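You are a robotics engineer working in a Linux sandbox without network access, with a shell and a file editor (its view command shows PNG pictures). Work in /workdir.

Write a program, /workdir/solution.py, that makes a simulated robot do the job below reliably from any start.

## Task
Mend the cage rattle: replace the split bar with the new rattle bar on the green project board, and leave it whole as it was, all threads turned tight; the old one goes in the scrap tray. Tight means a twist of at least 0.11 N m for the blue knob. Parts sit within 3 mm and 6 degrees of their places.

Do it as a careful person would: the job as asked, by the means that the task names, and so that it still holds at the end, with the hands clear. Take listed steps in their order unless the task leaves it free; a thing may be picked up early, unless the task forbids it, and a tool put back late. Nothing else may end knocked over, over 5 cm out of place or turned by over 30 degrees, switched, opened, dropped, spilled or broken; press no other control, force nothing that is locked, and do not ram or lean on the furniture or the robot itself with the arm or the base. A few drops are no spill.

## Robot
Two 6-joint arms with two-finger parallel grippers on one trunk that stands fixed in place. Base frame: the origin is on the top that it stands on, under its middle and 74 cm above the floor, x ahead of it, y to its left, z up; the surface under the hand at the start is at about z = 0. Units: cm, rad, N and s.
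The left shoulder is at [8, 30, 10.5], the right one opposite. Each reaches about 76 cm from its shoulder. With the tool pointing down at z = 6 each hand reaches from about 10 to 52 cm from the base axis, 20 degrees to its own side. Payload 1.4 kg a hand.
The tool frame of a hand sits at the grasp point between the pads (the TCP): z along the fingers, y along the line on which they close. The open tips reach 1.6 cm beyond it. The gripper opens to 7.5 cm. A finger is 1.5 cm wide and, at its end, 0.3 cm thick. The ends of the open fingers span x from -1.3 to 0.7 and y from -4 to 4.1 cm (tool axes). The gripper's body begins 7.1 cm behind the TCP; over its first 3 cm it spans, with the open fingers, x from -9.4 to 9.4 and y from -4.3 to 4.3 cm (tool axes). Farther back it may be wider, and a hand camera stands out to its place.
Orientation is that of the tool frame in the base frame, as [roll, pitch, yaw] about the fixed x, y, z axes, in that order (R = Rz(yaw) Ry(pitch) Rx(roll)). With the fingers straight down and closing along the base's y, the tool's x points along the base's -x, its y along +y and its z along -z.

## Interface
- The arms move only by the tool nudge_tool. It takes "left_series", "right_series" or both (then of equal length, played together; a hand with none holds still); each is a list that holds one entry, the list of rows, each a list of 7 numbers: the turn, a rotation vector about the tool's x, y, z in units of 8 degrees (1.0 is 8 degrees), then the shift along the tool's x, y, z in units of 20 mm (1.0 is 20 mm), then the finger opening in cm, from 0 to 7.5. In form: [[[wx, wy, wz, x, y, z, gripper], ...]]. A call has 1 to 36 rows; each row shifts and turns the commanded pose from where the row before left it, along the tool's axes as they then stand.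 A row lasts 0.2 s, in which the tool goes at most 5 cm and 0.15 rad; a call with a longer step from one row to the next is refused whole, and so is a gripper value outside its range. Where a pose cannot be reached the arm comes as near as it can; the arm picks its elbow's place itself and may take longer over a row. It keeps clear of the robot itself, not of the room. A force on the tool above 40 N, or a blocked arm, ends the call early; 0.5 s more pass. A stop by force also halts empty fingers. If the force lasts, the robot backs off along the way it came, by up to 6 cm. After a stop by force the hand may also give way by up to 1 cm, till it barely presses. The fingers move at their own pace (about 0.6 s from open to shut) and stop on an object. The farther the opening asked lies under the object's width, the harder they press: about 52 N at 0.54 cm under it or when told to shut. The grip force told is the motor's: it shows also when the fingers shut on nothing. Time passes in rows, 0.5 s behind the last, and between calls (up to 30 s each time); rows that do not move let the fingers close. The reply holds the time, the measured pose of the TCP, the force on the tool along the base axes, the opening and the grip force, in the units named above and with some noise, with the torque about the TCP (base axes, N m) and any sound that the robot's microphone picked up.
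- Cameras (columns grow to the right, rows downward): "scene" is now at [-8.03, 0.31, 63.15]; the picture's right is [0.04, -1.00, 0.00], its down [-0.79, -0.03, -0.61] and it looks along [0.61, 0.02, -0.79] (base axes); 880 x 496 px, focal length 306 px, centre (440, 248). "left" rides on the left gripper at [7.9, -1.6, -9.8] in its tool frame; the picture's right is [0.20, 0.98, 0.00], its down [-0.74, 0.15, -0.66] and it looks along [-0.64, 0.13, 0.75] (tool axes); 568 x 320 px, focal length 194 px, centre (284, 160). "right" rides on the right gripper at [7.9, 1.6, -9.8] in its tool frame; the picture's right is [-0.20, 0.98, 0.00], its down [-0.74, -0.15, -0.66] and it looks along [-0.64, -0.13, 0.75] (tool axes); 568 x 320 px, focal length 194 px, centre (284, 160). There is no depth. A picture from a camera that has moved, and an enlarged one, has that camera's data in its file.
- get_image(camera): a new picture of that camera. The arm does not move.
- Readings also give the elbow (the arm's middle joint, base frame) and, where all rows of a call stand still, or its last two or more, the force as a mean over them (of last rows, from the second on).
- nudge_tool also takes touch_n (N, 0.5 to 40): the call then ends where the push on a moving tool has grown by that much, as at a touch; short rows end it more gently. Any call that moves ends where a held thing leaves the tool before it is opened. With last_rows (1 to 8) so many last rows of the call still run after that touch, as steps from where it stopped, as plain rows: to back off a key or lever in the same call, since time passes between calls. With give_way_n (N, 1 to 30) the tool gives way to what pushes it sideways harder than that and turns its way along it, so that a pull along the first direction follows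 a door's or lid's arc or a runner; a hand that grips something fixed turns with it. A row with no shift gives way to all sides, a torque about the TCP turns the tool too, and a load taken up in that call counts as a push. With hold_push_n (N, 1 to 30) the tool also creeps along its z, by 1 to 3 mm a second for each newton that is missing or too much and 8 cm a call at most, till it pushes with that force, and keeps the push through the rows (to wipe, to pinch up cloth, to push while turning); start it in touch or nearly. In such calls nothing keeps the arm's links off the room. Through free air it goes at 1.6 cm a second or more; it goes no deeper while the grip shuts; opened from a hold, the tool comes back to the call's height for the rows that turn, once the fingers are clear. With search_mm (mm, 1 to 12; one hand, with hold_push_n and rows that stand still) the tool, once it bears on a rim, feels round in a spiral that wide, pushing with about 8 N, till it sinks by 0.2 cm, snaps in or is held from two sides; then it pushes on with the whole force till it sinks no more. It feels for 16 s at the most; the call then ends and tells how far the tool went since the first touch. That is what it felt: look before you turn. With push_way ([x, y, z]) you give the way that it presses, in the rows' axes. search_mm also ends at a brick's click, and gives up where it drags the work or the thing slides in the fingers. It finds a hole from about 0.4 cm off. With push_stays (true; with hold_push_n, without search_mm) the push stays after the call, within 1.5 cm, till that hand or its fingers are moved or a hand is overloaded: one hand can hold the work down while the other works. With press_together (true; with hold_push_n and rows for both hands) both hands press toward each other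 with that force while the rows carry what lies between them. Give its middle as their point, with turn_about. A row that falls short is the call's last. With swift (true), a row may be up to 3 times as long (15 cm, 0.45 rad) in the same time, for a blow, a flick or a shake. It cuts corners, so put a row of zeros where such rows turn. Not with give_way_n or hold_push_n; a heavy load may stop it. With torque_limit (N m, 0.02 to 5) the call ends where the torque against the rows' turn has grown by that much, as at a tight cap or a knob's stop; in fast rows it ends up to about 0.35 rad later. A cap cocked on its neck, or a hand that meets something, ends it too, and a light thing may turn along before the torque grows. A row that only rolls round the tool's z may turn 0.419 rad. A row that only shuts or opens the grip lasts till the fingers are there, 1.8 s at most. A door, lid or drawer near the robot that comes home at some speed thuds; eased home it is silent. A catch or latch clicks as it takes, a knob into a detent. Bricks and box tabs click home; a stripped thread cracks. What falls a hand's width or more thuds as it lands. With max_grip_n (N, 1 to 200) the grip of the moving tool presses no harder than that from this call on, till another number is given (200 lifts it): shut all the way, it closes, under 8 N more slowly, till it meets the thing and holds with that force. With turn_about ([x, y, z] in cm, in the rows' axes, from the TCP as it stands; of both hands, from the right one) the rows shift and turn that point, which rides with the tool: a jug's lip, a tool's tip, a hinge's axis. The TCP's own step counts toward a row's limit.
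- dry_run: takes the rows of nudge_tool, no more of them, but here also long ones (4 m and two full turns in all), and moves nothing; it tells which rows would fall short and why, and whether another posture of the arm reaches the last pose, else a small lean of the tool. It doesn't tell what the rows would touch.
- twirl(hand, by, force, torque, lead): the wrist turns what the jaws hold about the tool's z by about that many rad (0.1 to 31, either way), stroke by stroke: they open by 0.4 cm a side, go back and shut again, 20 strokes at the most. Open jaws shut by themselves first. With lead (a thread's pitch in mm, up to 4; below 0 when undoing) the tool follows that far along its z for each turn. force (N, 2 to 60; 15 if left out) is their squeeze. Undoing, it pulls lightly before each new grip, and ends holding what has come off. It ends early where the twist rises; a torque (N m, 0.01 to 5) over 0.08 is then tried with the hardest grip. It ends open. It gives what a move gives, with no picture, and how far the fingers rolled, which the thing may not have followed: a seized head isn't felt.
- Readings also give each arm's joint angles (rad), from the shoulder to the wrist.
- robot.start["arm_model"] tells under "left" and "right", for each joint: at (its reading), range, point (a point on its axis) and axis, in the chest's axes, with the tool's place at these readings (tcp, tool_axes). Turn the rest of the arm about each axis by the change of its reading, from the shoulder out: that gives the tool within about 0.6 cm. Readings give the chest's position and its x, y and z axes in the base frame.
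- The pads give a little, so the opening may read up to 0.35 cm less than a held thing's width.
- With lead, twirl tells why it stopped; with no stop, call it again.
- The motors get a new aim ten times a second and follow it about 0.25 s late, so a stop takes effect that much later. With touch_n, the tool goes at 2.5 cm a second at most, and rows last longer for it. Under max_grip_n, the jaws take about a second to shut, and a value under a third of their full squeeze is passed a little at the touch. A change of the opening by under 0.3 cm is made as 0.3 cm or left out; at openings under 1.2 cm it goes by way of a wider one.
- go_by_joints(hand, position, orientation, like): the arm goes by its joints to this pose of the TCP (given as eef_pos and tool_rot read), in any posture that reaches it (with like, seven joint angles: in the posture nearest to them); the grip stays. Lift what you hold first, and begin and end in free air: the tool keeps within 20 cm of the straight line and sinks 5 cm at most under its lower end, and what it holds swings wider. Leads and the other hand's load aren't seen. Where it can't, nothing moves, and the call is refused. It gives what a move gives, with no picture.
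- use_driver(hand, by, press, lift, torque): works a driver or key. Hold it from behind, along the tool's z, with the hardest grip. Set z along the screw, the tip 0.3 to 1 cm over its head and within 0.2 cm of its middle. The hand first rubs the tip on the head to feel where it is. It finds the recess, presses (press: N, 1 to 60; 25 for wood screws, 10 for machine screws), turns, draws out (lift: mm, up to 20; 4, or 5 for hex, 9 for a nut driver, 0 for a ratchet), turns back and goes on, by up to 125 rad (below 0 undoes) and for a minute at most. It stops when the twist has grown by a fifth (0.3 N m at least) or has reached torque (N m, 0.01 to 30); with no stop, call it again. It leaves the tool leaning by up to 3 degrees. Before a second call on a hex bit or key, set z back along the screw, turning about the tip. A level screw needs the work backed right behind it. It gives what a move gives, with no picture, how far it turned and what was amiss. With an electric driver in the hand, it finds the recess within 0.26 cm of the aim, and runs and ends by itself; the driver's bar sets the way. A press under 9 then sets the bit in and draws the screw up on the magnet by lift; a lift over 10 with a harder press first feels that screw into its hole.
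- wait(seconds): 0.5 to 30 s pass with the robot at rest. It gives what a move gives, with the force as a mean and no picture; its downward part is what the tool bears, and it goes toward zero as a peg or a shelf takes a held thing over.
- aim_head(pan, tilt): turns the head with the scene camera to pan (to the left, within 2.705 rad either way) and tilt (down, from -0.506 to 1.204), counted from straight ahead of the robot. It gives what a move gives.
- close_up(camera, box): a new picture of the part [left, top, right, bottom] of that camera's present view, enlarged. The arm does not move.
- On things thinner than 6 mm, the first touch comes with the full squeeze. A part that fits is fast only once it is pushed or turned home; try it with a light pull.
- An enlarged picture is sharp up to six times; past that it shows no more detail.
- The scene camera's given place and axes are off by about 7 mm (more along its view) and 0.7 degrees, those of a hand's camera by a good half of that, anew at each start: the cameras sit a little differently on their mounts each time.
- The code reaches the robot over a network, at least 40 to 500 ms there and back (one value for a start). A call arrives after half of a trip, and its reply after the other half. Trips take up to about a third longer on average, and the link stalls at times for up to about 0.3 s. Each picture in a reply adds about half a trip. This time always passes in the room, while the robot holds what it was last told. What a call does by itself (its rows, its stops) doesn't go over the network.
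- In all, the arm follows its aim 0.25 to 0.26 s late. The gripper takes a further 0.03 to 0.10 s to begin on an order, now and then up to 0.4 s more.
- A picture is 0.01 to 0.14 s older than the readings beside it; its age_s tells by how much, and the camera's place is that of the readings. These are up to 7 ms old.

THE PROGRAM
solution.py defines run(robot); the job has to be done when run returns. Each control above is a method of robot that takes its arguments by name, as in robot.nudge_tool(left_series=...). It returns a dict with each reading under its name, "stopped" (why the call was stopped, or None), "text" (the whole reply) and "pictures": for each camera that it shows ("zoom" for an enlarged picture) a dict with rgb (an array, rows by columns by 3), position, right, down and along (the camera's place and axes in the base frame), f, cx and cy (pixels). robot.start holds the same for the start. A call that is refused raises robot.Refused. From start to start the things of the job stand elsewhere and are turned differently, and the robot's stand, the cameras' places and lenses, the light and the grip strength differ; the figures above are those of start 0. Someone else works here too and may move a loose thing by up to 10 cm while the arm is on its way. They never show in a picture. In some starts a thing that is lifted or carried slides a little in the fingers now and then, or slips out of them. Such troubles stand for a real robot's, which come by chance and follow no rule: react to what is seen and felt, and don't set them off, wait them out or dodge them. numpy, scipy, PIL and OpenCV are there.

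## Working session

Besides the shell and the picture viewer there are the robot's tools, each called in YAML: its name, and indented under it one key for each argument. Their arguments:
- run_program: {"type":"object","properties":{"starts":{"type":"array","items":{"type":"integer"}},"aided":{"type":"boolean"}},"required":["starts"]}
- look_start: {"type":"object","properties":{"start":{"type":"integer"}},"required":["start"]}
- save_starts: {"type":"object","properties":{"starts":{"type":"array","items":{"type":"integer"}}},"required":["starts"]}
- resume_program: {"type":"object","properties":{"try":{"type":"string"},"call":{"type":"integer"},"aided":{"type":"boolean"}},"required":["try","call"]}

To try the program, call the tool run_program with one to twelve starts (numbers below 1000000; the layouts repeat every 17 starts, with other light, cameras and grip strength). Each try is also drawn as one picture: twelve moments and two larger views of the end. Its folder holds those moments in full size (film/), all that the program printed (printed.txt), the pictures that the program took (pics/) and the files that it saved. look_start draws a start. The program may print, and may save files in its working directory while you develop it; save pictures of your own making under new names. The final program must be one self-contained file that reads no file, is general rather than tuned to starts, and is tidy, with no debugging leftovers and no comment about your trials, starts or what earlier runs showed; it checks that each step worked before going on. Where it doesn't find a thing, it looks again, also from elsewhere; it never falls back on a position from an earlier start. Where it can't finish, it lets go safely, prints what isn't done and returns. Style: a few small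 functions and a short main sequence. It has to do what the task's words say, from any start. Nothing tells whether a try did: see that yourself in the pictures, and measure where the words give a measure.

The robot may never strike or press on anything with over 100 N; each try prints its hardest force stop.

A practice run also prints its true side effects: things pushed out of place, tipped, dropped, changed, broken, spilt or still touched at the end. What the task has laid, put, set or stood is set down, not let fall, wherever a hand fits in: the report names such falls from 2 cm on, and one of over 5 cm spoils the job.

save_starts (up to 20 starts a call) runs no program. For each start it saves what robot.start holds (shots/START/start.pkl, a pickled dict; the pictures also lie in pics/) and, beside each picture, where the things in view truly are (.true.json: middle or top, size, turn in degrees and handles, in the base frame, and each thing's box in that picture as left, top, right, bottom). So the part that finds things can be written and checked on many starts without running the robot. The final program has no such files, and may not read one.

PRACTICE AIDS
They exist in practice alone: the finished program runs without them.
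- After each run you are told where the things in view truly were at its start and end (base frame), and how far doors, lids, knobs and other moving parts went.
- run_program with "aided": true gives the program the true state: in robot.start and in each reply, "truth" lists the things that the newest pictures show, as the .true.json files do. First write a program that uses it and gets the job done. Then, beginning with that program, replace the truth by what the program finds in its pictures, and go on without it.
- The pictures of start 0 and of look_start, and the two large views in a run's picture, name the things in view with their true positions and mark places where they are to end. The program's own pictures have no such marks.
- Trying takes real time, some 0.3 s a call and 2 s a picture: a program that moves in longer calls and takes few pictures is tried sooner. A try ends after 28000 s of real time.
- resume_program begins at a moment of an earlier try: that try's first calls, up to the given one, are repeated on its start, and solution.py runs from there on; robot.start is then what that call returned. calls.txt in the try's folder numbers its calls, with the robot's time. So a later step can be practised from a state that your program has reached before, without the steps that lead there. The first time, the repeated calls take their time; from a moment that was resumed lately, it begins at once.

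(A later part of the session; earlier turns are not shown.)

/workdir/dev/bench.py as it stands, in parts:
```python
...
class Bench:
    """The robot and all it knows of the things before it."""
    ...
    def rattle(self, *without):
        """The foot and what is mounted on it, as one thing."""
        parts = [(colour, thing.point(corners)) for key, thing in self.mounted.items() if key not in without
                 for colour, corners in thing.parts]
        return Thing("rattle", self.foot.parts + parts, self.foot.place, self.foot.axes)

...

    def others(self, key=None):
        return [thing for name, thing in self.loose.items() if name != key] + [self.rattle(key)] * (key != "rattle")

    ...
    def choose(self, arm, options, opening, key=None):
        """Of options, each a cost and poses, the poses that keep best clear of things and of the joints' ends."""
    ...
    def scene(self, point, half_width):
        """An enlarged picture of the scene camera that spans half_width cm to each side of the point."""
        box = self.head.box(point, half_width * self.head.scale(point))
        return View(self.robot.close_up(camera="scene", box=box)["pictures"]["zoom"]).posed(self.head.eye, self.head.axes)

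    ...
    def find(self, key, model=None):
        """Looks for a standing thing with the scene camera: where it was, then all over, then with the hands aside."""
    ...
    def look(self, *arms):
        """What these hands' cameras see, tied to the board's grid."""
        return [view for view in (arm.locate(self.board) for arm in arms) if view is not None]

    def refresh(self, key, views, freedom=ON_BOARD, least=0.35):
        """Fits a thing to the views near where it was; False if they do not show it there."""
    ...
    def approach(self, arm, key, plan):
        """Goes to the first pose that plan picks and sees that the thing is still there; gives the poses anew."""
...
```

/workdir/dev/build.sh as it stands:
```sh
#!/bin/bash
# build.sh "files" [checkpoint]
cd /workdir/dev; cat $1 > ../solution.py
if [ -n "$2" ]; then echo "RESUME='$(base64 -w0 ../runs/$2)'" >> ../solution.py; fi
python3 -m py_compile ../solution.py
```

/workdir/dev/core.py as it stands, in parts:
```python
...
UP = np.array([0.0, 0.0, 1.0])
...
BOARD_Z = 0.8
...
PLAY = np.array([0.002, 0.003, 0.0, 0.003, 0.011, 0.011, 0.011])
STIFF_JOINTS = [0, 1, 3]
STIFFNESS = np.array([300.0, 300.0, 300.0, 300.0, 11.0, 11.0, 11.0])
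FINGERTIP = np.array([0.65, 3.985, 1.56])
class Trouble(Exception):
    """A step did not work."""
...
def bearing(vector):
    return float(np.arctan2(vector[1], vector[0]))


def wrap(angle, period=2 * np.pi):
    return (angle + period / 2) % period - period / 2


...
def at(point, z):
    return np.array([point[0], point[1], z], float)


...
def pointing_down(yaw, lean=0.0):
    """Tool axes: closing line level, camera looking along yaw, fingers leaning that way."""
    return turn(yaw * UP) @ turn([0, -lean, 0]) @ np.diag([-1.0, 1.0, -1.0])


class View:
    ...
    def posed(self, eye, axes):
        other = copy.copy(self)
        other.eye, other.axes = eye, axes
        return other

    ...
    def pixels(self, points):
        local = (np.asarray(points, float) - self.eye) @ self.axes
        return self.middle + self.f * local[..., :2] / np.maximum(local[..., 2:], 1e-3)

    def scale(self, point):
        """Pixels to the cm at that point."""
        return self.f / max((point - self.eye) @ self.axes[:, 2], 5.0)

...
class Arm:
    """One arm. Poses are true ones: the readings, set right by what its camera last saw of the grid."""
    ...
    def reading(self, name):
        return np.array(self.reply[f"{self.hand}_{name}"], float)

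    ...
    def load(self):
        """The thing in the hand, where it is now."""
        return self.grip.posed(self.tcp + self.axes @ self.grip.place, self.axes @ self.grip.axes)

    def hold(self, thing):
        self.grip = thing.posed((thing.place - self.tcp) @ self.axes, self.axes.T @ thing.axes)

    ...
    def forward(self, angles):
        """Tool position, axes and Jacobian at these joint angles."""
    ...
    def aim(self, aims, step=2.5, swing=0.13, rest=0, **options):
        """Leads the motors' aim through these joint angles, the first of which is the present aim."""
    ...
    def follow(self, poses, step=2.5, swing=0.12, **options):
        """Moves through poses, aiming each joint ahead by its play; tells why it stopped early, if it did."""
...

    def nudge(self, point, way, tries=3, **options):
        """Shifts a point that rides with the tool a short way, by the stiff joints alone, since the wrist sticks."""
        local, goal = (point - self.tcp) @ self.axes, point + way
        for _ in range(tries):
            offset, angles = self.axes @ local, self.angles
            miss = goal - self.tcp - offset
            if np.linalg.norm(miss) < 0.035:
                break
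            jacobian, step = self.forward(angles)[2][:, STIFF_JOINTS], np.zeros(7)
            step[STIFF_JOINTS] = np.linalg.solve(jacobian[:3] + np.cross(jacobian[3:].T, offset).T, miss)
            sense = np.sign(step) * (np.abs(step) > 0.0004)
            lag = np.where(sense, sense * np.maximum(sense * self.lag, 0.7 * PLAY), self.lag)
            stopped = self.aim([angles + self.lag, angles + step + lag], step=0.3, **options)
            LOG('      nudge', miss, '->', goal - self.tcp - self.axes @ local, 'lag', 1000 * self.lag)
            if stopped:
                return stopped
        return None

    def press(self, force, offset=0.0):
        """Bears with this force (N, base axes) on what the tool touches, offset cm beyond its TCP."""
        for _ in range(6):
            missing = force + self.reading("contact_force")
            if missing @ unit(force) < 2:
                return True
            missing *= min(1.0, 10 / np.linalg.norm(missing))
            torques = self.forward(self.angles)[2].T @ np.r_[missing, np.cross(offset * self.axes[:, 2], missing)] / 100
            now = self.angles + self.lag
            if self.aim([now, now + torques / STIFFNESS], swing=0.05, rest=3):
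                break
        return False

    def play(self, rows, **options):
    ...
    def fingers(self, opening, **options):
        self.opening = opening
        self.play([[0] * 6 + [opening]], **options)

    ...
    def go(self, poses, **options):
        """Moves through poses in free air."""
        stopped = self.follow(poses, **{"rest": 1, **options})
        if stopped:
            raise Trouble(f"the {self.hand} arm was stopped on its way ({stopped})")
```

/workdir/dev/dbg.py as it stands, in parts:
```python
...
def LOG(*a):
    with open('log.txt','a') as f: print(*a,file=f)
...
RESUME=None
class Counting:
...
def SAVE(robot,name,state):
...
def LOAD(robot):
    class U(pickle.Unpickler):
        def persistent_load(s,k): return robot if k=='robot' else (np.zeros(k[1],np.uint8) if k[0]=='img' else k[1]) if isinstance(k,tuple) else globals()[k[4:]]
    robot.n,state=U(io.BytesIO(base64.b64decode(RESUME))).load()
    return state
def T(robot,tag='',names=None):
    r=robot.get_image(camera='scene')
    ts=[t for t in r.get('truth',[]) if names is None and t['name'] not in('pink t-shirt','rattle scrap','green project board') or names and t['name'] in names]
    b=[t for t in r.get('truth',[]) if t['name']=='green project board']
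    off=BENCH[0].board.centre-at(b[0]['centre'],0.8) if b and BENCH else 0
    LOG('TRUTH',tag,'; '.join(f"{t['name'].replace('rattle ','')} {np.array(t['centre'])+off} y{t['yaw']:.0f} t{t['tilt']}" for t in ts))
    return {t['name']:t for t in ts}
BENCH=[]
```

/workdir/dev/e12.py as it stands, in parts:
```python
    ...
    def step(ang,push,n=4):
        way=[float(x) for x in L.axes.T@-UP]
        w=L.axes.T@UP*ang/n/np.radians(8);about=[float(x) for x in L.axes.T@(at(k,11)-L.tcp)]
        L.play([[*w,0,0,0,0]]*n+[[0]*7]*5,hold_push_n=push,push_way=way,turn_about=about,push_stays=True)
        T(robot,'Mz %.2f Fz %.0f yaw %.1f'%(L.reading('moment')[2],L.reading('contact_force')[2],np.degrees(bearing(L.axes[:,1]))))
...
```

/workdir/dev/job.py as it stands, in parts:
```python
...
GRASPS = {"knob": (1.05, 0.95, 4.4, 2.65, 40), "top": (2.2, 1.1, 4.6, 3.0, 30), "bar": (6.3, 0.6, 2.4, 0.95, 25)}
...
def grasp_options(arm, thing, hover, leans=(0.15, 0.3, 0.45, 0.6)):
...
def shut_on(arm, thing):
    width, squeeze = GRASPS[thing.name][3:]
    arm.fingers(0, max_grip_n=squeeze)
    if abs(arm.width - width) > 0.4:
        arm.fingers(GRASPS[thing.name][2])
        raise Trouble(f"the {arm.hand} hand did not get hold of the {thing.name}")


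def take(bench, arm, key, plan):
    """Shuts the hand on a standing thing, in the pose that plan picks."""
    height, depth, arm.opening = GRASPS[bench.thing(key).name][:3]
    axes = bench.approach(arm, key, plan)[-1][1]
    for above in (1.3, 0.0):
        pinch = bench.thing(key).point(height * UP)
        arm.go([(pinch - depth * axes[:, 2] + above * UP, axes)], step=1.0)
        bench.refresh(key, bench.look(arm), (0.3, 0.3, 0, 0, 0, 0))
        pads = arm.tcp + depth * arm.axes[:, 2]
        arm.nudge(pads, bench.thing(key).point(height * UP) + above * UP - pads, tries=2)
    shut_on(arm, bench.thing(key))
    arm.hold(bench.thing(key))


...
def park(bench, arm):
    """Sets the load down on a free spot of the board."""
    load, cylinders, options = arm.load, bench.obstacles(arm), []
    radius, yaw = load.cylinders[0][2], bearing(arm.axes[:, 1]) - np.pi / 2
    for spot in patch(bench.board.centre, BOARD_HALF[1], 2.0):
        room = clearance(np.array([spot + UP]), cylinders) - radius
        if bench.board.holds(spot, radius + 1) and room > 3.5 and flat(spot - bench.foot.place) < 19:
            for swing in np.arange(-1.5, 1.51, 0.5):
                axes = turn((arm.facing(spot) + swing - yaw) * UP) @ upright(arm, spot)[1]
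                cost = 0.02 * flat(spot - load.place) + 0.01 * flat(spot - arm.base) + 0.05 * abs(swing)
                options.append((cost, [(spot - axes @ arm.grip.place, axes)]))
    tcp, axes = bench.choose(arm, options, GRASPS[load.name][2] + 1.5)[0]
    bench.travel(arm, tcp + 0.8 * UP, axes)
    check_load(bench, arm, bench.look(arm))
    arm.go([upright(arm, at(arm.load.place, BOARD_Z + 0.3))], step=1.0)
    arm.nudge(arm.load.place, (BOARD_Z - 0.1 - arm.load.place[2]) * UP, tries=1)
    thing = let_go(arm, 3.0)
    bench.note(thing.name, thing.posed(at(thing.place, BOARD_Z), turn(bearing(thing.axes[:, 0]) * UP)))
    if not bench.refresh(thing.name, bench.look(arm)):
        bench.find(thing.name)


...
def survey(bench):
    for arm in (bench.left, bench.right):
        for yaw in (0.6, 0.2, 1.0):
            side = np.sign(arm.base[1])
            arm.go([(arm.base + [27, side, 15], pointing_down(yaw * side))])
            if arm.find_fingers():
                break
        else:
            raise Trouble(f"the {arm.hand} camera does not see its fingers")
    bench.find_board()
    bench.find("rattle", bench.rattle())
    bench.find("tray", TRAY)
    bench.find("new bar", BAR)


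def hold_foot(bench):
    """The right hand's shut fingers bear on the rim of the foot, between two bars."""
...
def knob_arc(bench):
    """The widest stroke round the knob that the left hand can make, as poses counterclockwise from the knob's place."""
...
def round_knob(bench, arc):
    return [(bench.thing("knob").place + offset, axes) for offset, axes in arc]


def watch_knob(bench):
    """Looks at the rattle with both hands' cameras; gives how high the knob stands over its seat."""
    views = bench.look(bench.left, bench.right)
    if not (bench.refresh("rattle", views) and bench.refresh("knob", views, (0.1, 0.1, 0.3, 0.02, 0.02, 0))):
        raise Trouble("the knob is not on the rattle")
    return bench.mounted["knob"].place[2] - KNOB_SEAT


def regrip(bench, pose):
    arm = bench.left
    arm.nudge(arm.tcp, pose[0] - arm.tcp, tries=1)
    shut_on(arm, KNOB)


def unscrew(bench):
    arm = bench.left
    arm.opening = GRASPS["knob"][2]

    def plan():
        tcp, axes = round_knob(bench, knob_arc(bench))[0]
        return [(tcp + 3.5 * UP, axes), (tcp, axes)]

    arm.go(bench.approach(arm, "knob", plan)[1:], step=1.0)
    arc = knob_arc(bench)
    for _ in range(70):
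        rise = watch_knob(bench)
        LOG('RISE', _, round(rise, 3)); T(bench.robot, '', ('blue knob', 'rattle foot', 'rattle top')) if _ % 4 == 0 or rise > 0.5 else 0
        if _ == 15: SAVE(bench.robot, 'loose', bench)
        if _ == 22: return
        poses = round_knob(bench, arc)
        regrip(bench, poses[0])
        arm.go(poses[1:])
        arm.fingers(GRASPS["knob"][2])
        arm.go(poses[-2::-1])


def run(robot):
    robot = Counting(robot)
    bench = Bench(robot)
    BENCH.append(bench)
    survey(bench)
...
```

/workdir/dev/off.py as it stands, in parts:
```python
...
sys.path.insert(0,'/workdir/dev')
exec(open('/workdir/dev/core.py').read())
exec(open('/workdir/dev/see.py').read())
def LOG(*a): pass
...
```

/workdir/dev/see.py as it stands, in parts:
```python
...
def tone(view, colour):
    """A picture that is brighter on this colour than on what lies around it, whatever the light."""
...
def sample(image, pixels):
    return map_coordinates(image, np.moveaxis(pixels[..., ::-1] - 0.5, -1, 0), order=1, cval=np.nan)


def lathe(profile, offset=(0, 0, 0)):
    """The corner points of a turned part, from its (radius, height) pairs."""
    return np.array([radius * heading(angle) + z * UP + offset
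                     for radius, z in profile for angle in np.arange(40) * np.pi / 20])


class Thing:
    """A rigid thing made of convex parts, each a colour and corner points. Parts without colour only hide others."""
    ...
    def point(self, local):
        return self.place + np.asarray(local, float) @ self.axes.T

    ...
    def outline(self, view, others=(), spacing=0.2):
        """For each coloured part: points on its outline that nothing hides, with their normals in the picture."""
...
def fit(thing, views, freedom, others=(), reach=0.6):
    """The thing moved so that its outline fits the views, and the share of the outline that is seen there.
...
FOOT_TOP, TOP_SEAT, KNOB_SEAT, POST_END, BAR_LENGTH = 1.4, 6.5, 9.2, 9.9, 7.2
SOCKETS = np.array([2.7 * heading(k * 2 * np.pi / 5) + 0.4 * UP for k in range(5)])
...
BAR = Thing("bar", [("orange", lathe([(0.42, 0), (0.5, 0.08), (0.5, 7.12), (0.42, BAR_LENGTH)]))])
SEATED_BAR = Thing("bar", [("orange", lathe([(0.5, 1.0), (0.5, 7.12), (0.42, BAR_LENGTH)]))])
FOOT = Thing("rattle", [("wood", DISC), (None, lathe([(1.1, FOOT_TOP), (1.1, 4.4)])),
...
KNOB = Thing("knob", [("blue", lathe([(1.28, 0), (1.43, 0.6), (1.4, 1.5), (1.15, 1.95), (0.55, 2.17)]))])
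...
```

```bash
cd /workdir; grep -E "^(cmd|joint)" runs/025_start2/log.txt | sed 's/  */ /g' | cut -c1-150
```

```text
cmd [0. 0. 0. 0. 0. 0. 0.] q [0. 0. 0. 0. 0. 0. 0.] tau [ 0.01 0.44 0. 1.29 0.94 0.03 -0.02]
joint 1
cmd [0. 3. 0. 0. 0. 0. 0.] q [-1.4 -2.5 0. 8.3 -4.8 0. 0.6] tau [-0.07 0.54 0. 1.42 0.97 0.05 -0.04]
cmd [0. 6. 0. 0. 0. 0. 0.] q [ 0.4 -1.4 -0. 7.2 -4.4 3.1 0.4] tau [ 0.08 -0.74 0. -0.93 -0.42 0.02 0.06]
cmd [0. 9. 0. 0. 0. 0. 0.] q [ 0.5 -1.7 -0. 8.1 -4.9 3.2 0.5] tau [-0.28 0.03 0. 0.42 0.34 0.13 -0.01]
cmd [ 0. 12. 0. 0. 0. 0. 0.] q [ 2.1 2.6 0. 4. -4.8 5.6 2.1] tau [ 0.28 -0.6 0. -1.54 -1.11 -0.05 0.08]
cmd [ 0. 13. 0. 0. 0. 0. 0.] q [ 0.5 7.5 0. 0.4 -6.1 5.1 0.6] tau [ 0.18 -0.96 0. -1.94 -1.24 -0.04 0.05]
cmd [ 0. 10. 0. 0. 0. 0. 0.] q [ 2.2 6.3 0. -0.7 -5.9 5.3 0.2] tau [-0.32 -0.44 0. -0.86 -0.54 0.15 0.05]
cmd [0. 7. 0. 0. 0. 0. 0.] q [-0.9 7.1 0. -4.2 -5.4 3.9 1. ] tau [ 0.16 0.11 0. 0.39 0.31 -0.05 0.03]
cmd [0. 4. 0. 0. 0. 0. 0.] q [-0.3 6.5 0. -3.7 -6.3 4.2 1.5] tau [-0.07 -0.8 0. -1.27 -0.67 0.02 0.07]
cmd [0. 1. 0. 0. 0. 0. 0.] q [-1.2 -0.6 0. 1.2 -4.1 4.2 1.5] tau [-0.51 0.2 0. 1.32 1.13 0.2 -0.07]
cmd [ 0. -2. 0. 0. 0. 0. 0.] q [-0.7 -0.2 0. -0.1 -3.1 4.4 2. ] tau [ 0.08 -0.72 0. -0.46 0. -0.05 0.07]
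cmd [ 0. -3. 0. 0. 0. 0. 0.] q [-1.9 -1.7 0. 1.7 -5.4 4.6 1.7] tau [-0.04 -0.83 0. -0.44 0.16 -0.01 0.03]
cmd [0. 0. 0. 0. 0. 0. 0.] q [-1.3 -1.8 0. 1.7 -5.4 4.8 2.3] tau [-0.13 -0.35 0. -0.05 0.18 0.02 0.03]
cmd [0. 3. 0. 0. 0. 0. 0.] q [-0. -3. -0. 7.6 -4.7 5.9 1.9] tau [-0.34 0.24 0. 1.3 1.05 0.15 -0.05]
cmd [0. 6. 0. 0. 0. 0. 0.] q [-2.8 0.5 0. -1.4 -6.5 4.9 1.8] tau [-0.21 -0.46 0. -1.32 -0.97 0.11 0.03]
joint 3
cmd [0. 6. 0. 3. 0. 0. 0.] q [-1.8 0.2 0. -0.2 -7.4 4.9 1.7] tau [-0.11 0.26 0. -0.26 -0.41 0.06 0.02]
cmd [0. 6. 0. 6. 0. 0. 0.] q [-2. -0.4 0. 9.7 -6.6 5.1 1. ] tau [-0.23 0.2 0. 0.61 0.43 0.06 -0.01]
cmd [0. 6. 0. 9. 0. 0. 0.] q [-2. -0.4 -0. 13.7 -6.5 4.9 2.2] tau [-0.1 0.21 0. 0.95 0.75 0.05 0.01]
cmd [ 0. 6. 0. 12. 0. 0. 0.] q [-1.9 1.4 0. 11. -5.5 5.2 3.2] tau [-0.17 -0.92 0. -1.55 -0.88 0.09 0.03]
cmd [ 0. 6. 0. 13. 0. 0. 0.] q [-1.6 1.2 0. 10.8 -5.2 5.3 3.6] tau [ 0.18 -0.1 0. -0.17 -0.1 -0.09 0.07]
cmd [ 0. 6. 0. 10. 0. 0. 0.] q [-0.8 0.2 0. 10. -6.4 6. 4.2] tau [-0.23 -0.53 0. -0.87 -0.49 0.13 0.01]
cmd [0. 6. 0. 7. 0. 0. 0.] q [-1. 2.7 -0. 2.5 -5.6 4.5 3.8] tau [-0.18 -0.49 0. -1.63 -1.24 0.05 0.09]
cmd [0. 6. 0. 4. 0. 0. 0.] q [ 2.3 2.9 -0. 2. -5.9 6.7 4.1] tau [-0.09 -0.41 0. -0.91 -0.63 0.09 0. ]
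cmd [0. 6. 0. 1. 0. 0. 0.] q [-2.5 -0.1 0. 5. -9.2 5.2 4.1] tau [-0.52 -0.14 0. -0.29 -0.2 0.24 -0.04]
cmd [ 0. 6. 0. -2. 0. 0. 0.] q [-1.3 5. 0. -8.1 -6.1 6.3 5. ] tau [-0.36 -0.61 0. -1.75 -1.28 0.16 0.01]
cmd [ 0. 6. 0. -3. 0. 0. 0.] q [ 0.3 8.3 -0. -11.8 -1.8 5.3 3.8] tau [ 0.01 0.26 0. 1.05 0.87 0.01 -0.02]
cmd [0. 6. 0. 0. 0. 0. 0.] q [ 1.9 6.6 0. -5.1 -3.4 7.3 5.5] tau [-0.11 0.2 0. 1.32 1.16 0.04 0. ]
cmd [0. 6. 0. 3. 0. 0. 0.] q [-0.8 5.5 0. -0.6 -3. 6.2 4.1] tau [ 0.18 0.21 0. 1.08 0.87 -0.09 0.02]
cmd [0. 6. 0. 6. 0. 0. 0.] q [-2.5 4.8 0. 4.3 -4.3 5.9 4.5] tau [ 0.2 0.18 0. 1.13 0.95 -0.12 0.02]
joint 0
cmd [3. 6. 0. 6. 0. 0. 0.] q [ 0. 3.7 0. 7.1 -3.9 5.7 5.1] tau [ 0.06 0.19 0. 1.41 1.21 -0.01 -0.02]
cmd [6. 6. 0. 6. 0. 0. 0.] q [ 1.9 3.9 -0. 7.5 -2.5 5.1 4.1] tau [-0.06 0.44 0. 1.69 1.32 -0. -0. ]
cmd [9. 6. 0. 6. 0. 0. 0.] q [ 6.1 3.4 0. 10.8 -4.4 5. 4.3] tau [ 0.2 -0.31 0. 0.09 0.28 -0.07 0.02]
cmd [10. 6. 0. 6. 0. 0. 0.] q [ 6.3 3.6 0. 10.6 -4.3 5.1 4.6] tau [ 0.04 -0.22 0. 0.13 0.24 -0.02 0.02]
cmd [7. 6. 0. 6. 0. 0. 0.] q [ 3.9 4.5 0. 8.9 -3.6 5. 4.2] tau [ 0.01 -0.42 0. 0.14 0.41 -0. -0.02]
cmd [4. 6. 0. 6. 0. 0. 0.] q [ 2. 3.4 0. 11.3 -5.9 5.2 4.2] tau [-0.18 -0.35 0. 0.21 0.43 0.07 0. ]
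cmd [1. 6. 0. 6. 0. 0. 0.] q [ 0.3 3.2 0. 11.2 -5.4 5.8 6.5] tau [-0.28 -0.06 0. 0.22 0.25 0.08 0.02]
cmd [-2. 6. 0. 6. 0. 0. 0.] q [-1.8 2.6 0. 10.8 -4.5 5.5 5.3] tau [-0.06 -0.01 0. -0.05 -0.08 0.03 -0.01]
cmd [-3. 6. 0. 6. 0. 0. 0.] q [-1.8 2.6 0. 10.8 -4.5 5.5 5.3] tau [-0.35 -0.02 0. -0.01 -0.04 0.14 -0. ]
cmd [0. 6. 0. 6. 0. 0. 0.] q [-1.9 2.9 -0. 9.9 -4. 5.5 5.2] tau [-0.27 -0.47 0. -0.31 0. 0.12 -0. ]
cmd [3. 6. 0. 6. 0. 0. 0.] q [ 1.3 3. 0. 9.8 -3.9 5.5 5.4] tau [-0.13 0.24 0. 0.89 0.69 0.04 -0.02]
joint 4
cmd [3. 6. 0. 6. 8. 0. 0.] q [ 1.2 2.5 0. 6.7 -5.2 6.2 5.1] tau [-0.3 -0.18 0. 0.11 0.24 0.14 -0.07]
cmd [ 3. 6. 0. 6. 16. 0. 0.] q [ 4.3 2.6 0. 5.4 -0.8 7.5 4.4] tau [-0.08 0.03 0. 0.54 0.54 0.03 0.01]
cmd [ 3. 6. 0. 6. 24. 0. 0.] q [ 4.4 4. -0. 4.2 13.2 7.5 5.1] tau [0.01 0.25 0. 0.32 0.18 0.01 0.03]
cmd [ 3. 6. 0. 6. 32. 0. 0.] q [ 3.2 4.3 0. 3.8 17. 5.6 4.1] tau [-0.18 0.2 0. 0.55 0.44 0.08 0.01]
cmd [ 3. 6. 0. 6. 35. 0. 0.] q [ 2. 3.5 -0. 9.7 19.1 6.4 7.1] tau [-0.19 -0.59 0. -0.71 -0.27 0.08 0.04]
cmd [ 3. 6. 0. 6. 27. 0. 0.] q [ 2.2 2.5 0. 10. 17.8 6.7 7.2] tau [ 0.15 -0.73 0. -1.06 -0.53 -0.09 0.04]
cmd [ 3. 6. 0. 6. 19. 0. 0.] q [ 1.2 1. 0. 8.3 17. 7.3 7. ] tau [-0.16 0.76 0. 1.07 0.49 0.09 -0.03]
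cmd [ 3. 6. 0. 6. 11. 0. 0.] q [1.2 2. 0. 9.8 6.4 6.5 6.7] tau [ 0.4 0.27 0. 0.88 0.66 -0.16 0.01]
cmd [3. 6. 0. 6. 3. 0. 0.] q [1.8 2.9 0. 5.8 5.5 7.2 7.1] tau [-0.12 0.11 0. 0.61 0.48 0.08 -0.03]
cmd [ 3. 6. 0. 6. -5. 0. 0.] q [ 1.7 2.3 0. 7.1 -6.3 6.8 6.5] tau [ 0.06 0.67 0. 1.07 0.57 -0.03 0. ]
cmd [ 3. 6. 0. 6. -8. 0. 0.] q [ 2.1 2.6 0. 7. -6.6 6.9 7. ] tau [ 0.12 -0.19 0. -0.19 -0.09 -0.06 -0. ]
```

```bash
cd /workdir; cat > dev/e20.py <<'E'
def run(robot):
    A=Arm(robot,'left')
    p=np.array([40,14,16.]);ax=pointing_down(-0.3,0.3)
    A.go([(p,ax),(p-3*UP,ax)],rest=3)
    Z=[0]*6+[7.5]
    def row(v): return [0,0,0,*(ax.T@np.array(v,float)/2),7.5]
    def series(tag,rows,n=8,**k):
        p0=A.tcp;out=[];F=[]
        for i in range(n):
            if rows is None: A.reply=robot.wait(seconds=0.5)
            else: A.play(rows,**k)
            out.append(A.tcp-p0);F.append(A.reading('contact_force'))
        LOG('S',tag);
        for k in range(3): LOG('S   ',np.array(out)[:,k],' F',np.round(np.array(F)[:,k],1))
    series('zero',[Z]*2)
    series('wait',None,4)
    series('tiny x .01',[row([.01,0,0]),Z])
    series('x .1',[row([.1,0,0]),Z])
    series('5 x -.02',[row([-.02,0,0])]*5+[Z])
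    series('z -.1',[row([0,0,-.1]),Z])
    series('y .1',[row([0,.1,0]),Z])
    series('up down 1',[row([0,0,1]),row([0,0,-.5]),row([0,0,-.5]),Z])
    series('touch z -.1',[row([0,0,-.1]),Z],touch_n=10)
E
dev/build.sh "core.py dbg.py e20.py"
```

```text
(no output)
```

run_program:
  starts: [2]
  aided: true

```text
start 2: the program ran to its end; ended at 88 s after 69 calls; force stops 0; side effects: none; picture: runs/026_start2/film.png
truly, at the start (base frame, cm): red rattle ring middle [38.5, 2.0, 3.0], turned 90.0 degrees; rattle bar middle [39.3, 4.6, 4.8], turned 90.0 degrees; rattle bar middle [36.3, 3.6, 4.8], turned 90.0 degrees; rattle bar middle [36.3, 0.4, 4.8], turned 90.0 degrees; rattle bar middle [38.5, 15.0, 4.4], turned 90.0 degrees; rattle top middle [38.5, 2.0, 8.7], turned 90.0 degrees; blue knob middle [38.5, 2.0, 11.1], turned 90.0 degrees; rattle scrap top [38.5, -12.5, 1.2], turned 90.0 degrees; scrap tray middle [38.5, -12.5, 1.9], turned 90.0 degrees; pink t-shirt middle [23.9, 50.7, 3.2], its own corners (two of the hem, then the upper outer ends) [[34.1, 53.4, 0.2], [25.2, 54.9, 0.1], [16.6, 57.9, 0.3], [27.7, 41.4, 0.1]], the middle of its top edge [14.3, 47.3, 0.9], 23% lying open; rattle foot middle [38.5, 2.0, 5.7], turned 90.0 degrees; green project board middle [38.5, 2.0, 1.2], turned 90.0 degrees
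truly, at the end (base frame, cm): red rattle ring middle [38.5, 2.0, 3.0], turned 90.0 degrees; rattle bar middle [39.3, 4.6, 4.8], turned 90.0 degrees; rattle bar middle [36.3, 3.6, 4.8], turned 90.0 degrees; rattle bar middle [36.3, 0.4, 4.8], turned 90.0 degrees; rattle bar middle [38.5, 15.0, 4.4], turned 90.0 degrees; rattle top middle [38.5, 2.0, 8.7], turned 90.0 degrees; blue knob middle [38.5, 2.0, 11.1], turned 90.0 degrees; rattle scrap top [38.5, -12.5, 1.2], turned 90.0 degrees; rattle foot middle [38.5, 2.0, 5.7], turned 90.0 degrees; green project board middle [38.5, 2.0, 1.2], turned 90.0 degrees; scrap tray middle [38.5, -12.5, 1.9], turned 90.0 degrees; pink t-shirt middle [23.9, 50.7, 3.2], its own corners (two of the hem, then the upper outer ends) [[34.1, 53.4, 0.2], [25.2, 54.9, 0.1], [16.6, 57.9, 0.3], [27.7, 41.4, 0.1]], the middle of its top edge [14.3, 47.3, 0.9], 23% lying open
```

```bash
cd /workdir; grep -E "^S " runs/026_start2/log.txt | cut -c1-150
```

```text
S zero
S    [ 0.01  0.    0.    0.    0.   -0.01 -0.01 -0.01]  F [3.9 4.2 3.1 2.7 3.  2.9 2.  1.4]
S    [0.   0.   0.   0.   0.01 0.01 0.01 0.01]  F [-1.7 -2.  -1.6 -0.7 -0.9 -1.6 -1.  -1.4]
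S    [0. 0. 0. 0. 0. 0. 0. 0.]  F [1.7 1.  1.4 1.3 1.3 1.4 1.1 0.2]
S wait
S    [0. 0. 0. 0.]  F [3.1 2.7 2.1 2.2]
S    [0.   0.   0.   0.01]  F [-1.4 -0.9 -1.4 -1.1]
S    [0.   0.01 0.01 0.01]  F [-0.5  0.4  0.5 -0.2]
S tiny x .01
S    [0.   0.   0.   0.   0.   0.   0.03 0.04]  F [ 1.7  2.9  2.2  1.4  2.3  1.2 -1.5 -1.3]
S    [ 0.    0.    0.    0.    0.    0.   -0.03 -0.03]  F [-1.  -1.1 -0.7 -1.2 -0.3 -1.   0.5  1. ]
S    [0.   0.   0.01 0.01 0.01 0.01 0.07 0.07]  F [ 0.8 -0.1  1.   1.   0.6 -0.4 -1.1 -1.3]
S x .1
S    [0.11 0.29 0.44 0.45 0.58 0.83 0.87 1.12]  F [-4.5 -3.9 -3.3 -4.2 -4.7 -4.4 -3.7 -4.2]
S    [-0.03 -0.11 -0.07 -0.07 -0.08 -0.18 -0.11 -0.1 ]  F [1.  1.3 1.1 2.4 1.3 1.7 0.7 1. ]
S    [0.12 0.13 0.16 0.17 0.14 0.19 0.13 0.18]  F [-1.7 -2.  -1.6 -0.6 -2.2 -1.9 -0.9 -2.2]
S 5 x -.02
S    [-0.09 -0.29 -0.37 -0.43 -0.63 -0.77 -0.88 -0.99]  F [2.3 3.6 3.1 2.2 5.1 4.6 4.8 4.4]
S    [-0.07 -0.05 -0.05 -0.13 -0.02 -0.04 -0.05 -0.11]  F [-1.3 -1.7 -2.1 -0.9 -1.8 -1.9 -2.3 -2.3]
S    [-0.06 -0.17 -0.14 -0.17 -0.1  -0.18 -0.15 -0.07]  F [1.8 1.8 0.6 0.  1.1 1.5 1.  1. ]
S z -.1
S    [-0.14 -0.21 -0.25 -0.27 -0.25 -0.24 -0.23 -0.21]  F [4.3 3.7 3.4 3.9 3.4 3.5 3.7 3.2]
S    [0.04 0.08 0.07 0.03 0.01 0.07 0.04 0.05]  F [-1.7 -1.4 -1.2 -1.4 -2.  -1.3 -1.6 -2.6]
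S    [-0.11 -0.18 -0.33 -0.44 -0.51 -0.63 -0.71 -0.76]  F [1.3 2.1 0.8 1.6 1.4 2.  1.8 1.3]
S y .1
S    [-0.04 -0.01  0.02  0.    0.01 -0.04  0.   -0.02]  F [4.4 4.5 1.3 3.8 3.7 3.9 1.2 3. ]
S    [0.11 0.16 0.25 0.31 0.55 0.62 0.72 0.88]  F [-1.6 -1.6 -0.4 -2.1 -2.8 -2.7 -2.1 -2.1]
S    [-0.14 -0.05 -0.07 -0.06 -0.1  -0.17 -0.14 -0.16]  F [ 2.3  1.7 -0.6  2.   2.   0.7 -0.1  1.8]
S up down 1
S    [ 0.04 -0.01 -0.01  0.01  0.    0.01  0.   -0.03]  F [2.7 3.2 3.8 2.5 2.8 1.9 3.4 4. ]
S    [-0.01 -0.09 -0.02 -0.03 -0.01 -0.03  0.    0.02]  F [-1.7 -1.2 -1.1 -1.5 -1.8 -1.5 -1.4 -1.9]
S    [0.07 0.08 0.05 0.1  0.17 0.17 0.05 0.08]  F [ 1.8  2.1  0.7  0.7  0.3  0.9  2.  -0.3]
S touch z -.1
S    [0.02 0.04 0.1  0.11 0.04 0.08 0.13 0.07]  F [2.6 3.4 2.3 1.4 3.  1.7 2.  2.9]
S    [-0.07 -0.06 -0.03 -0.01 -0.06 -0.04 -0.02 -0.03]  F [-0.7 -1.8 -1.  -1.4 -1.4 -2.  -0.1 -1.1]
S    [-0.06 -0.07 -0.17 -0.34 -0.47 -0.48 -0.56 -0.73]  F [1.6 1.3 1.1 1.5 1.7 1.2 1.4 2.1]
```

```bash
cd /workdir; python3 - <<'E'
s=open('dev/core.py').read()
old=s[s.index("    def nudge(self"):s.index("    def press(self")]
new='''    def step(self, way, **options):
        """Shifts the motors' aim by a short way."""
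        now = self.angles + self.lag
        change = np.linalg.pinv(self.forward(now)[2]) @ np.r_[way, 0, 0, 0]
        stopped = self.aim([now, now + change], step=0.4, rest=1, **options)
        self.lag = np.clip(self.lag, -PLAY - 0.002, PLAY + 0.002)
        if stopped:
            raise Trouble(f"the {self.hand} arm was stopped ({stopped})")

    def nudge(self, point, goal, within=0.08, tries=4):
        """Brings a point that rides with the tool to a goal close by, correcting what friction leaves over."""
        local = (point - self.tcp) @ self.axes
        for _ in range(tries):
            miss = goal - self.tcp - self.axes @ local
            LOG('      nudge', miss)
            if np.linalg.norm(miss * [1, 1, 0.5]) < within:
                break
            self.step(0.8 * miss)

    def slide(self, goal, stride=0.3, force=7.0):
        """Takes the load straight up or down to goal in short steps; False if something holds it back."""
        before = self.reading("contact_force")[2]
        for _ in range(40):
            miss = goal - self.load.place
            LOG('      slide', miss)
            if abs(miss[2]) < 0.1:
                return True
            self.step(np.r_[0.7 * miss[:2], np.clip(miss[2], -stride, stride)])
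            if (before - self.reading("contact_force")[2]) * np.sign(miss[2]) > force:
                break
        return False

'''
s=s.replace(old,new).replace("STIFF_JOINTS = [0, 1, 3]\n","")
open('dev/core.py','w').write(s)
s=open('dev/see.py').read()
s=s.replace('''SEATED_BAR = Thing("bar", [("orange", lathe([(0.5, 1.0), (0.5, 7.12), (0.42, BAR_LENGTH)]))])''','''SEATED_BAR, SPARE_BAR = (Thing("bar", [("orange", lathe([(0.5, sunk), (0.5, 7.12), (0.42, BAR_LENGTH)]))])
                         for sunk in (1.0, 1.6))''')
open('dev/see.py','w').write(s)

s=open('dev/job.py').read()
s=s.replace('bench.find("new bar", BAR)','bench.find("new bar", SPARE_BAR)')
s=s.replace("arm.nudge(pads, bench.thing(key).point(height * UP) + above * UP - pads, tries=2)\n    shut_on(arm, bench.thing(key))\n    arm.hold(bench.thing(key))",
"arm.nudge(pads, bench.thing(key).point(height * UP) + above * UP, 0.1 + 0.1 * above)\n    shut_on(arm, bench.thing(key))\n    arm.hold(bench.forget(key))")
s=s.replace("    arm.nudge(arm.load.place, (BOARD_Z - 0.1 - arm.load.place[2]) * UP, tries=1)","    arm.slide(at(arm.load.place, BOARD_Z - 0.1), force=4)")
s=s[:s.index("def watch_knob")]
s+='''def watch_knob(bench):
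    """How high the knob stands over its seat."""
    for arms in ([bench.right], [bench.right, bench.left]):
        views = bench.look(*arms)
        if bench.refresh("rattle", views) and bench.refresh("knob", views, (0, 0, 0.3, 0, 0, 0), 0.5):
            return bench.mounted["knob"].place[2] - KNOB_SEAT
    raise Trouble("the knob is not on the rattle")


def stroke(bench, arc, **options):
    """Grips the knob, turns it through the arc and lets go; tells why the turn stopped early, if it did."""
    arm, poses = bench.left, round_knob(bench, arc)
    arm.nudge(arm.tcp, poses[0][0], 0.2, tries=2)
    shut_on(arm, KNOB)
    stopped = arm.follow(poses[1:], rest=1, **options)
    arm.fingers(GRASPS["knob"][2])
    return stopped


def sweep_of(arc):
    return abs(wrap(bearing(arc[-1][1][:, 1]) - bearing(arc[0][1][:, 1])))


def reach_knob(bench, sense):
    """Brings the open left hand round the knob; gives the arc of a stroke, counterclockwise if sense is 1."""
    def plan():
        arc[:] = knob_arc(bench)[::sense]
        tcp, axes = round_knob(bench, arc)[0]
        return [(tcp + 3.5 * UP, axes), (tcp, axes)]

    arc, bench.left.opening = [], GRASPS["knob"][2]
    bench.left.go(bench.approach(bench.left, "knob", plan)[1:], step=1.0)
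    bench.look(bench.left)
    return arc


def unscrew(bench):
    """Turns the knob until it climbs no more."""
    arc = reach_knob(bench, 1)
    lately, rises = int(np.ceil(4 / sweep_of(arc))), [watch_knob(bench)]
    while len(rises) <= lately or rises[-1] - rises[-1 - lately] > 0.03 or rises[-1] < 0.3:
        if len(rises) * sweep_of(arc) > 70 or stroke(bench, arc):
            raise Trouble("the knob does not come loose")
        bench.left.go(round_knob(bench, arc)[-2::-1])
        rises.append(watch_knob(bench))
        LOG('RISE', len(rises), round(rises[-1], 3))


def lift_off(bench, arm, key, height, leans=(0.15, 0.3, 0.45, 0.6)):
    """Takes a thing and draws it straight up by height."""
    thing = bench.thing(key)
    take(bench, arm, key, lambda: bench.choose(arm, grasp_options(arm, bench.thing(key), 3.5, leans), GRASPS[thing.name][2], key))
    if not arm.slide(arm.load.place + height * UP, stride=0.5):
        raise Trouble(f"the {thing.name} does not come off")


def release_foot(bench):
    arm = bench.right
    arm.go([(arm.tcp + 1.6 * UP, arm.axes), (arm.tcp + 1.6 * UP - 7 * arm.axes[:, 2], arm.axes)], step=1.0)


def spot_split_bar(bench):
    """The socket of the one bar that is not plain orange."""
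    views = bench.look(bench.left, bench.right) + [bench.scene(bench.foot.place + 5 * UP, 17)]
    bench.refresh("rattle", views)
    levels = []
    for key in range(len(SOCKETS)):
        tones = [sample(tone(view, "orange"), view.pixels(points) - 0.25 * view.scale(bench.foot.place) * normals)
                 for view in views for _, points, normals in bench.thing(key).outline(view, bench.others(key))]
        levels.append(np.nanmedian(np.concatenate(tones)))
        LOG('bar', key, [(len(t), round(float(np.nanmedian(t)), 2)) for t in tones])
    return int(np.argmin(levels))


def run(robot):
    robot = Counting(robot)
    if RESUME:
        bench = LOAD(robot); BENCH.append(bench)
        bench.mounted['knob'].place[:2]=0;bench.mounted['knob'].axes=np.eye(3)
        bench.loose['new bar']=SPARE_BAR.posed(bench.board.centre+[0,13,0])
    else:
        bench = Bench(robot); BENCH.append(bench)
        survey(bench)
        hold_foot(bench)
    unscrew(bench)
    SAVE(robot, 'free', bench)
    lift_off(bench, bench.left, "knob", 1.0); T(robot, 'knob up')
    park(bench, bench.left); T(robot, 'knob parked')
    lift_off(bench, bench.left, "top", 4.0); T(robot, 'top up')
    park(bench, bench.left); T(robot, 'top parked')
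    SAVE(robot, 'open', bench)
    LOG('SPLIT', spot_split_bar(bench))
'''
open('dev/job.py','w').write(s)
s=open('dev/bench.py').read()
s=s.replace("    def others(self",'''    def forget(self, key):
        """Gives a thing and strikes it off the list of what stands on the bench."""
        thing = self.thing(key)
        del (self.loose if key in self.loose else self.mounted)[key]
        return thing

    def others(self''')
open('dev/bench.py','w').write(s)
E
dev/build.sh "core.py see.py bench.py dbg.py job.py" 024_start2/ck_loose.pkl; ls -la solution.py
```

```text
-rw-r--r-- 1 agent agent 108982 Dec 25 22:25 solution.py
```

resume_program:
  try: "024_start2"
  call: 142
  aided: true

```text
start 2: the program crashed; ended at 309 s after 25 calls; force stops 0; side effects: rattle foot is still touched; picture: runs/027_start2/film.png
truly, at the start (base frame, cm): red rattle ring middle [38.5, 2.0, 3.0], turned 90.0 degrees; rattle bar middle [39.3, 4.6, 4.8], turned 90.0 degrees; rattle bar middle [36.3, 3.6, 4.8], turned 90.0 degrees; rattle bar middle [36.3, 0.4, 4.8], turned 90.0 degrees; rattle bar middle [38.5, 15.0, 4.4], turned 90.0 degrees; rattle top middle [38.5, 2.0, 8.7], turned 90.0 degrees; blue knob middle [38.5, 2.0, 11.1], turned 90.0 degrees; rattle scrap top [38.5, -12.5, 1.2], turned 90.0 degrees; scrap tray middle [38.5, -12.5, 1.9], turned 90.0 degrees; pink t-shirt middle [23.9, 50.7, 3.2], its own corners (two of the hem, then the upper outer ends) [[34.1, 53.4, 0.2], [25.2, 54.9, 0.1], [16.6, 57.9, 0.3], [27.7, 41.4, 0.1]], the middle of its top edge [14.3, 47.3, 0.9], 23% lying open; rattle foot middle [38.5, 2.0, 5.7], turned 90.0 degrees; green project board middle [38.5, 2.0, 1.2], turned 90.0 degrees
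truly, at the end (base frame, cm): red rattle ring middle [38.3, 2.3, 2.9], turned 99.0 degrees; yellow rattle ring middle [38.3, 2.3, 4.4], turned 99.0 degrees; rattle bar middle [38.8, 5.0, 4.7], turned 98.0 degrees; rattle bar middle [35.9, 3.6, 4.7], turned 98.0 degrees; rattle bar middle [36.4, 0.5, 4.7], turned 99.0 degrees; rattle bar middle [39.5, 0.0, 4.7], turned 99.0 degrees; rattle bar middle [38.5, 15.1, 4.3], turned 90.0 degrees; rattle top middle [38.3, 2.3, 8.6], turned 98.0 degrees; blue knob middle [27.1, 12.6, 1.8], turned 124.0 degrees; split bar middle [41.0, 2.8, 4.7], turned 99.0 degrees; rattle scrap top [38.5, -12.4, 1.1], turned 90.0 degrees; rattle foot middle [38.3, 2.3, 5.6], turned 98.0 degrees; green project board middle [38.5, 2.1, 1.2], turned 90.0 degrees; scrap tray middle [38.5, -12.4, 1.8], turned 90.0 degrees
Traceback (most recent call last):
  File "solution.py", line 1080, in run
    unscrew(bench)
    ~~~~~~~^^^^^^^
  File "solution.py", line 1040, in unscrew
    rises.append(watch_knob(bench))
                 ~~~~~~~~~~^^^^^^^
  File "solution.py", line 1002, in watch_knob
    raise Trouble("the knob is not on the rattle")
<run_path>.Trouble: the knob is not on the rattle
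```

```bash
cd /workdir; grep -vE "register|lag " runs/027_start2/log.txt | tail -32 | cut -c1-220; tail -8 runs/027_start2/calls.txt | cut -c1-200; ls runs/027_start2/pics | tail -12
```

```text
  refresh knob [36.81  2.54 10.52] d [ 0.    0.   -0.02] yaw 152.2 tilt 0.0 share 0.88
      nudge [ 0.56 -0.31  0.35]
l t 266.5 p [36.95  2.65 12.62] yaw -102 z [-0.07 -0.28] F [-5.5  2.2 -3.6] M [-0.03 -0.03  0.06] w 4.39 0.1   
      nudge [-0.08  0.16 -0.15]
l t 268.0 p [36.99  2.61 12.52] yaw -102 z [-0.07 -0.28] F [-4.6  2.4 -0.1] M [ 0.02 -0.03  0.03] w 2.52 36.1 {'max_grip_n': 40}  
l t 273.1 p [36.58  2.05 12.52] yaw 19 z [0.28 0.09] F [ 0.6 -1.4  2. ] M [-0.07 -0.03 -0.06] w 2.52 35.6   
l t 274.1 p [36.21  2.48 12.28] yaw 19 z [0.27 0.11] F [-1.3  0.8 -1.2] M [-0.05  0.02 -0.01] w 4.42 0.0   
l t 279.2 p [36.86  2.61 12.59] yaw -102 z [-0.06 -0.3 ] F [-2.8  2.4 -1. ] M [ 0.03 -0.07  0.02] w 4.42 0.1   
  refresh rattle [36.82  2.55  0.8 ] d [0. 0. 0.] yaw 152.2 tilt 0.0 share 0.71
  refresh knob [36.82  2.55 10.56] d [0.   0.   0.03] yaw 152.2 tilt 0.0 share 0.80
RISE 2 0.556
      nudge [ 0.02  0.21 -0.08]
l t 280.8 p [36.99  2.72 12.57] yaw -102 z [-0.06 -0.3 ] F [-0.5 -0.3  1.2] M [-0.02 -0.03  0.04] w 4.42 0.0   
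      nudge [-0.11  0.1  -0.06]
l t 282.3 p [36.95  2.67 12.53] yaw -102 z [-0.06 -0.3 ] F [ 4.5 -2.6  4.6] M [-0.03 -0.02 -0.02] w 2.66 37.0 {'max_grip_n': 40}  
l t 287.4 p [36.53  2.01 12.54] yaw 18 z [0.28 0.08] F [-0.4 -1.4  0.8] M [ 0.16  0.15 -0.05] w 2.65 37.2   
l t 288.5 p [36.51  2.21 12.54] yaw 19 z [0.28 0.09] F [ 1.  -0.2  0. ] M [-0.05 -0.01 -0.03] w 4.46 0.1   
l t 293.6 p [37.01  2.63 12.6 ] yaw -101 z [-0.05 -0.3 ] F [-4.5  3.4 -1.6] M [ 0.03 -0.05  0.02] w 4.46 0.1   
  refresh rattle [36.81  2.55  0.8 ] d [-0.01 -0.    0.  ] yaw 152.5 tilt 0.0 share 0.71
  refresh knob [36.81  2.55 10.59] d [0.   0.   0.03] yaw 152.5 tilt 0.0 share 0.89
RISE 3 0.59
      nudge [-0.14  0.19 -0.06]
l t 295.1 p [36.82  2.81 12.41] yaw -102 z [-0.06 -0.29] F [ 4.  -2.6  2.2] M [ 0.06 -0.06  0.03] w 4.46 0.0   
      nudge [0.05 0.01 0.13]
l t 296.6 p [37.01  2.78 12.34] yaw -102 z [-0.06 -0.29] F [ 5.4 -3.3  3.2] M [0.14 0.22 0.06] w 2.69 36.3 {'max_grip_n': 40}  
l t 301.9 p [36.2   2.34 12.67] yaw 18 z [0.28 0.1 ] F [-1.2  2.2 -1.6] M [-0.07  0.06 -0.05] w 2.69 36.0   
l t 303.0 p [36.21  2.38 12.67] yaw 19 z [0.27 0.1 ] F [ 2.4 -0.7  1.9] M [-0.02  0.01 -0.02] w 4.4 0.2   
l t 308.1 p [36.63  2.87 12.53] yaw -102 z [-0.07 -0.28] F [-4.2  2.2 -2.1] M [0.05 0.   0.03] w 4.4 0.1   ['heard: thud']
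  refresh rattle [36.8   2.55  0.8 ] d [-0.01  0.01  0.  ] yaw 152.6 tilt 0.0 share 0.63
  refresh knob [36.8   2.55 10.3 ] d [ 0.    0.   -0.29] yaw 152.6 tilt 0.0 share 0.09
  refresh rattle [36.81  2.53  0.8 ] d [ 0.   -0.02  0.  ] yaw 152.1 tilt 0.0 share 0.67
  refresh knob [36.81  2.53 10.31] d [ 0.    0.   -0.28] yaw 152.1 tilt 0.0 share 0.09
160 295.1 s nudge_tool
161 296.6 s nudge_tool
162 301.9 s nudge_tool
163 303.0 s nudge_tool
164 308.1 s nudge_tool
165 308.3 s get_image
166 308.7 s get_image
167 309.1 s get_image
177_right.json
177_right.png
184_right.json
184_right.png
190_right.json
190_right.png
197_right.json
197_right.png
198_right.json
198_right.png
199_left.json
199_left.png
```

```bash
cd /workdir; python3 - <<'E'
s=open('dev/job.py').read()
old=s[s.index("def stroke("):s.index("def sweep_of")]
s=s.replace(old,'''def stroke(bench, arc, **options):
    """Grips the knob and turns it through the arc; tells why the turn stopped early, if it did."""
    arm, poses = bench.left, round_knob(bench, arc)
    arm.nudge(arm.tcp, poses[0][0], 0.25, tries=2)
    shut_on(arm, KNOB)
    arm.hold(bench.thing("knob"))
    return arm.follow(poses[1:], rest=1, **options)


def stroke_back(bench, arc):
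    arm = bench.left
    arm.grip = None
    arm.fingers(GRASPS["knob"][2])
    arm.go([pose for pose in round_knob(bench, arc)[::-1]
            if np.trace(pose[1].T @ arc[0][1]) > np.trace(arm.axes.T @ arc[0][1]) + 0.02 or pose[1] is arc[0][1]])


def knob_is_free(bench):
    """Pulls lightly on the gripped knob and looks whether a gap opens between it and the top."""
    arm, start = bench.left, bench.left.load.place
    arm.slide(start + 0.45 * UP, stride=0.25, force=5)
    views = bench.look(arm, bench.right)
    knob, _ = fit(arm.load, views, (0.4, 0.4, 0.4, 0.06, 0.06, 0), [bench.rattle("knob")])
    top, _ = fit(bench.thing("top"), views, (0.4, 0.4, 0.3, 0.06, 0.06, 0), [bench.rattle("knob", "top"), knob])
    gap = (knob.place - top.place) @ top.axes[:, 2] - (KNOB_SEAT - TOP_SEAT)
    LOG('GAP', round(gap, 2), knob.place, top.place, np.degrees(top.axes[:2, 2]), arm.load.place)
    if gap > 0.8:
        bench.forget("knob")
        arm.hold(knob)
        return True
    arm.slide(at(arm.load.place, start[2]), force=8)
    return False


''')
old=s[s.index("def unscrew("):s.index("def lift_off")]
s=s.replace(old,'''def unscrew(bench):
    """Turns the knob off the post; the left hand is left holding it."""
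    arc = reach_knob(bench, 1)
    for _ in range(int(70 / sweep_of(arc))):
        rise = watch_knob(bench)
        LOG('RISE', _, round(rise, 3))
        if stroke(bench, arc):
            break
        if rise > 0.48 and knob_is_free(bench):
            bench.left.slide(bench.left.load.place + 0.5 * UP, stride=0.5)
            return
        stroke_back(bench, arc)
    raise Trouble("the knob does not come loose")


''')
s=s.replace('''    lift_off(bench, bench.left, "knob", 1.0); T(robot, 'knob up')\n''','''    T(robot, 'knob up')\n''')
open('dev/job.py','w').write(s)
E
dev/build.sh "core.py see.py bench.py dbg.py job.py" 024_start2/ck_loose.pkl
```

```text
(no output)
```

resume_program:
  try: "024_start2"
  call: 142
  aided: true

```text
start 2: the program ran to its end; ended at 358 s after 71 calls; force stops 0; side effects: rattle foot is still touched; picture: runs/028_start2/film.png
truly, at the start (base frame, cm): red rattle ring middle [38.5, 2.0, 3.0], turned 90.0 degrees; rattle bar middle [39.3, 4.6, 4.8], turned 90.0 degrees; rattle bar middle [36.3, 3.6, 4.8], turned 90.0 degrees; rattle bar middle [36.3, 0.4, 4.8], turned 90.0 degrees; rattle bar middle [38.5, 15.0, 4.4], turned 90.0 degrees; rattle top middle [38.5, 2.0, 8.7], turned 90.0 degrees; blue knob middle [38.5, 2.0, 11.1], turned 90.0 degrees; rattle scrap top [38.5, -12.5, 1.2], turned 90.0 degrees; scrap tray middle [38.5, -12.5, 1.9], turned 90.0 degrees; pink t-shirt middle [23.9, 50.7, 3.2], its own corners (two of the hem, then the upper outer ends) [[34.1, 53.4, 0.2], [25.2, 54.9, 0.1], [16.6, 57.9, 0.3], [27.7, 41.4, 0.1]], the middle of its top edge [14.3, 47.3, 0.9], 23% lying open; rattle foot middle [38.5, 2.0, 5.7], turned 90.0 degrees; green project board middle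 [38.5, 2.0, 1.2], turned 90.0 degrees
truly, at the end (base frame, cm): red rattle ring middle [38.2, 2.3, 2.9], turned 100.0 degrees; yellow rattle ring middle [38.2, 2.3, 4.4], turned 100.0 degrees; rattle bar middle [38.7, 5.0, 4.7], turned 100.0 degrees; rattle bar middle [35.9, 3.6, 4.7], turned 101.0 degrees; rattle bar middle [36.4, 0.4, 4.7], turned 100.0 degrees; rattle bar middle [39.5, 0.0, 4.7], turned 100.0 degrees; rattle bar middle [38.5, 15.1, 4.3], turned 90.0 degrees; rattle top middle [45.0, 12.0, 2.0], turned 83.0 degrees; blue knob middle [28.2, 12.3, 1.8], turned 58.0 degrees; split bar middle [40.9, 2.8, 4.7], turned 100.0 degrees; rattle scrap top [38.5, -12.4, 1.1], turned 90.0 degrees; rattle foot middle [38.3, 2.3, 5.6], turned 99.0 degrees; green project board middle [38.6, 2.1, 1.2], turned 90.0 degrees; scrap tray middle [38.5, -12.4, 1.8], turned 90.0 degrees; pink t-shirt middle [23.9, 50.7, 3.2], its own corners (two of the hem, then the upper outer ends) [[34.1, 53.4, 0.2], [25.2, 54.9, 0.1], [16.6, 57.9, 0.3], [27.7, 41.4, 0.1]], the middle of its top edge [14.3, 47.3, 0.9], 23% lying open
```

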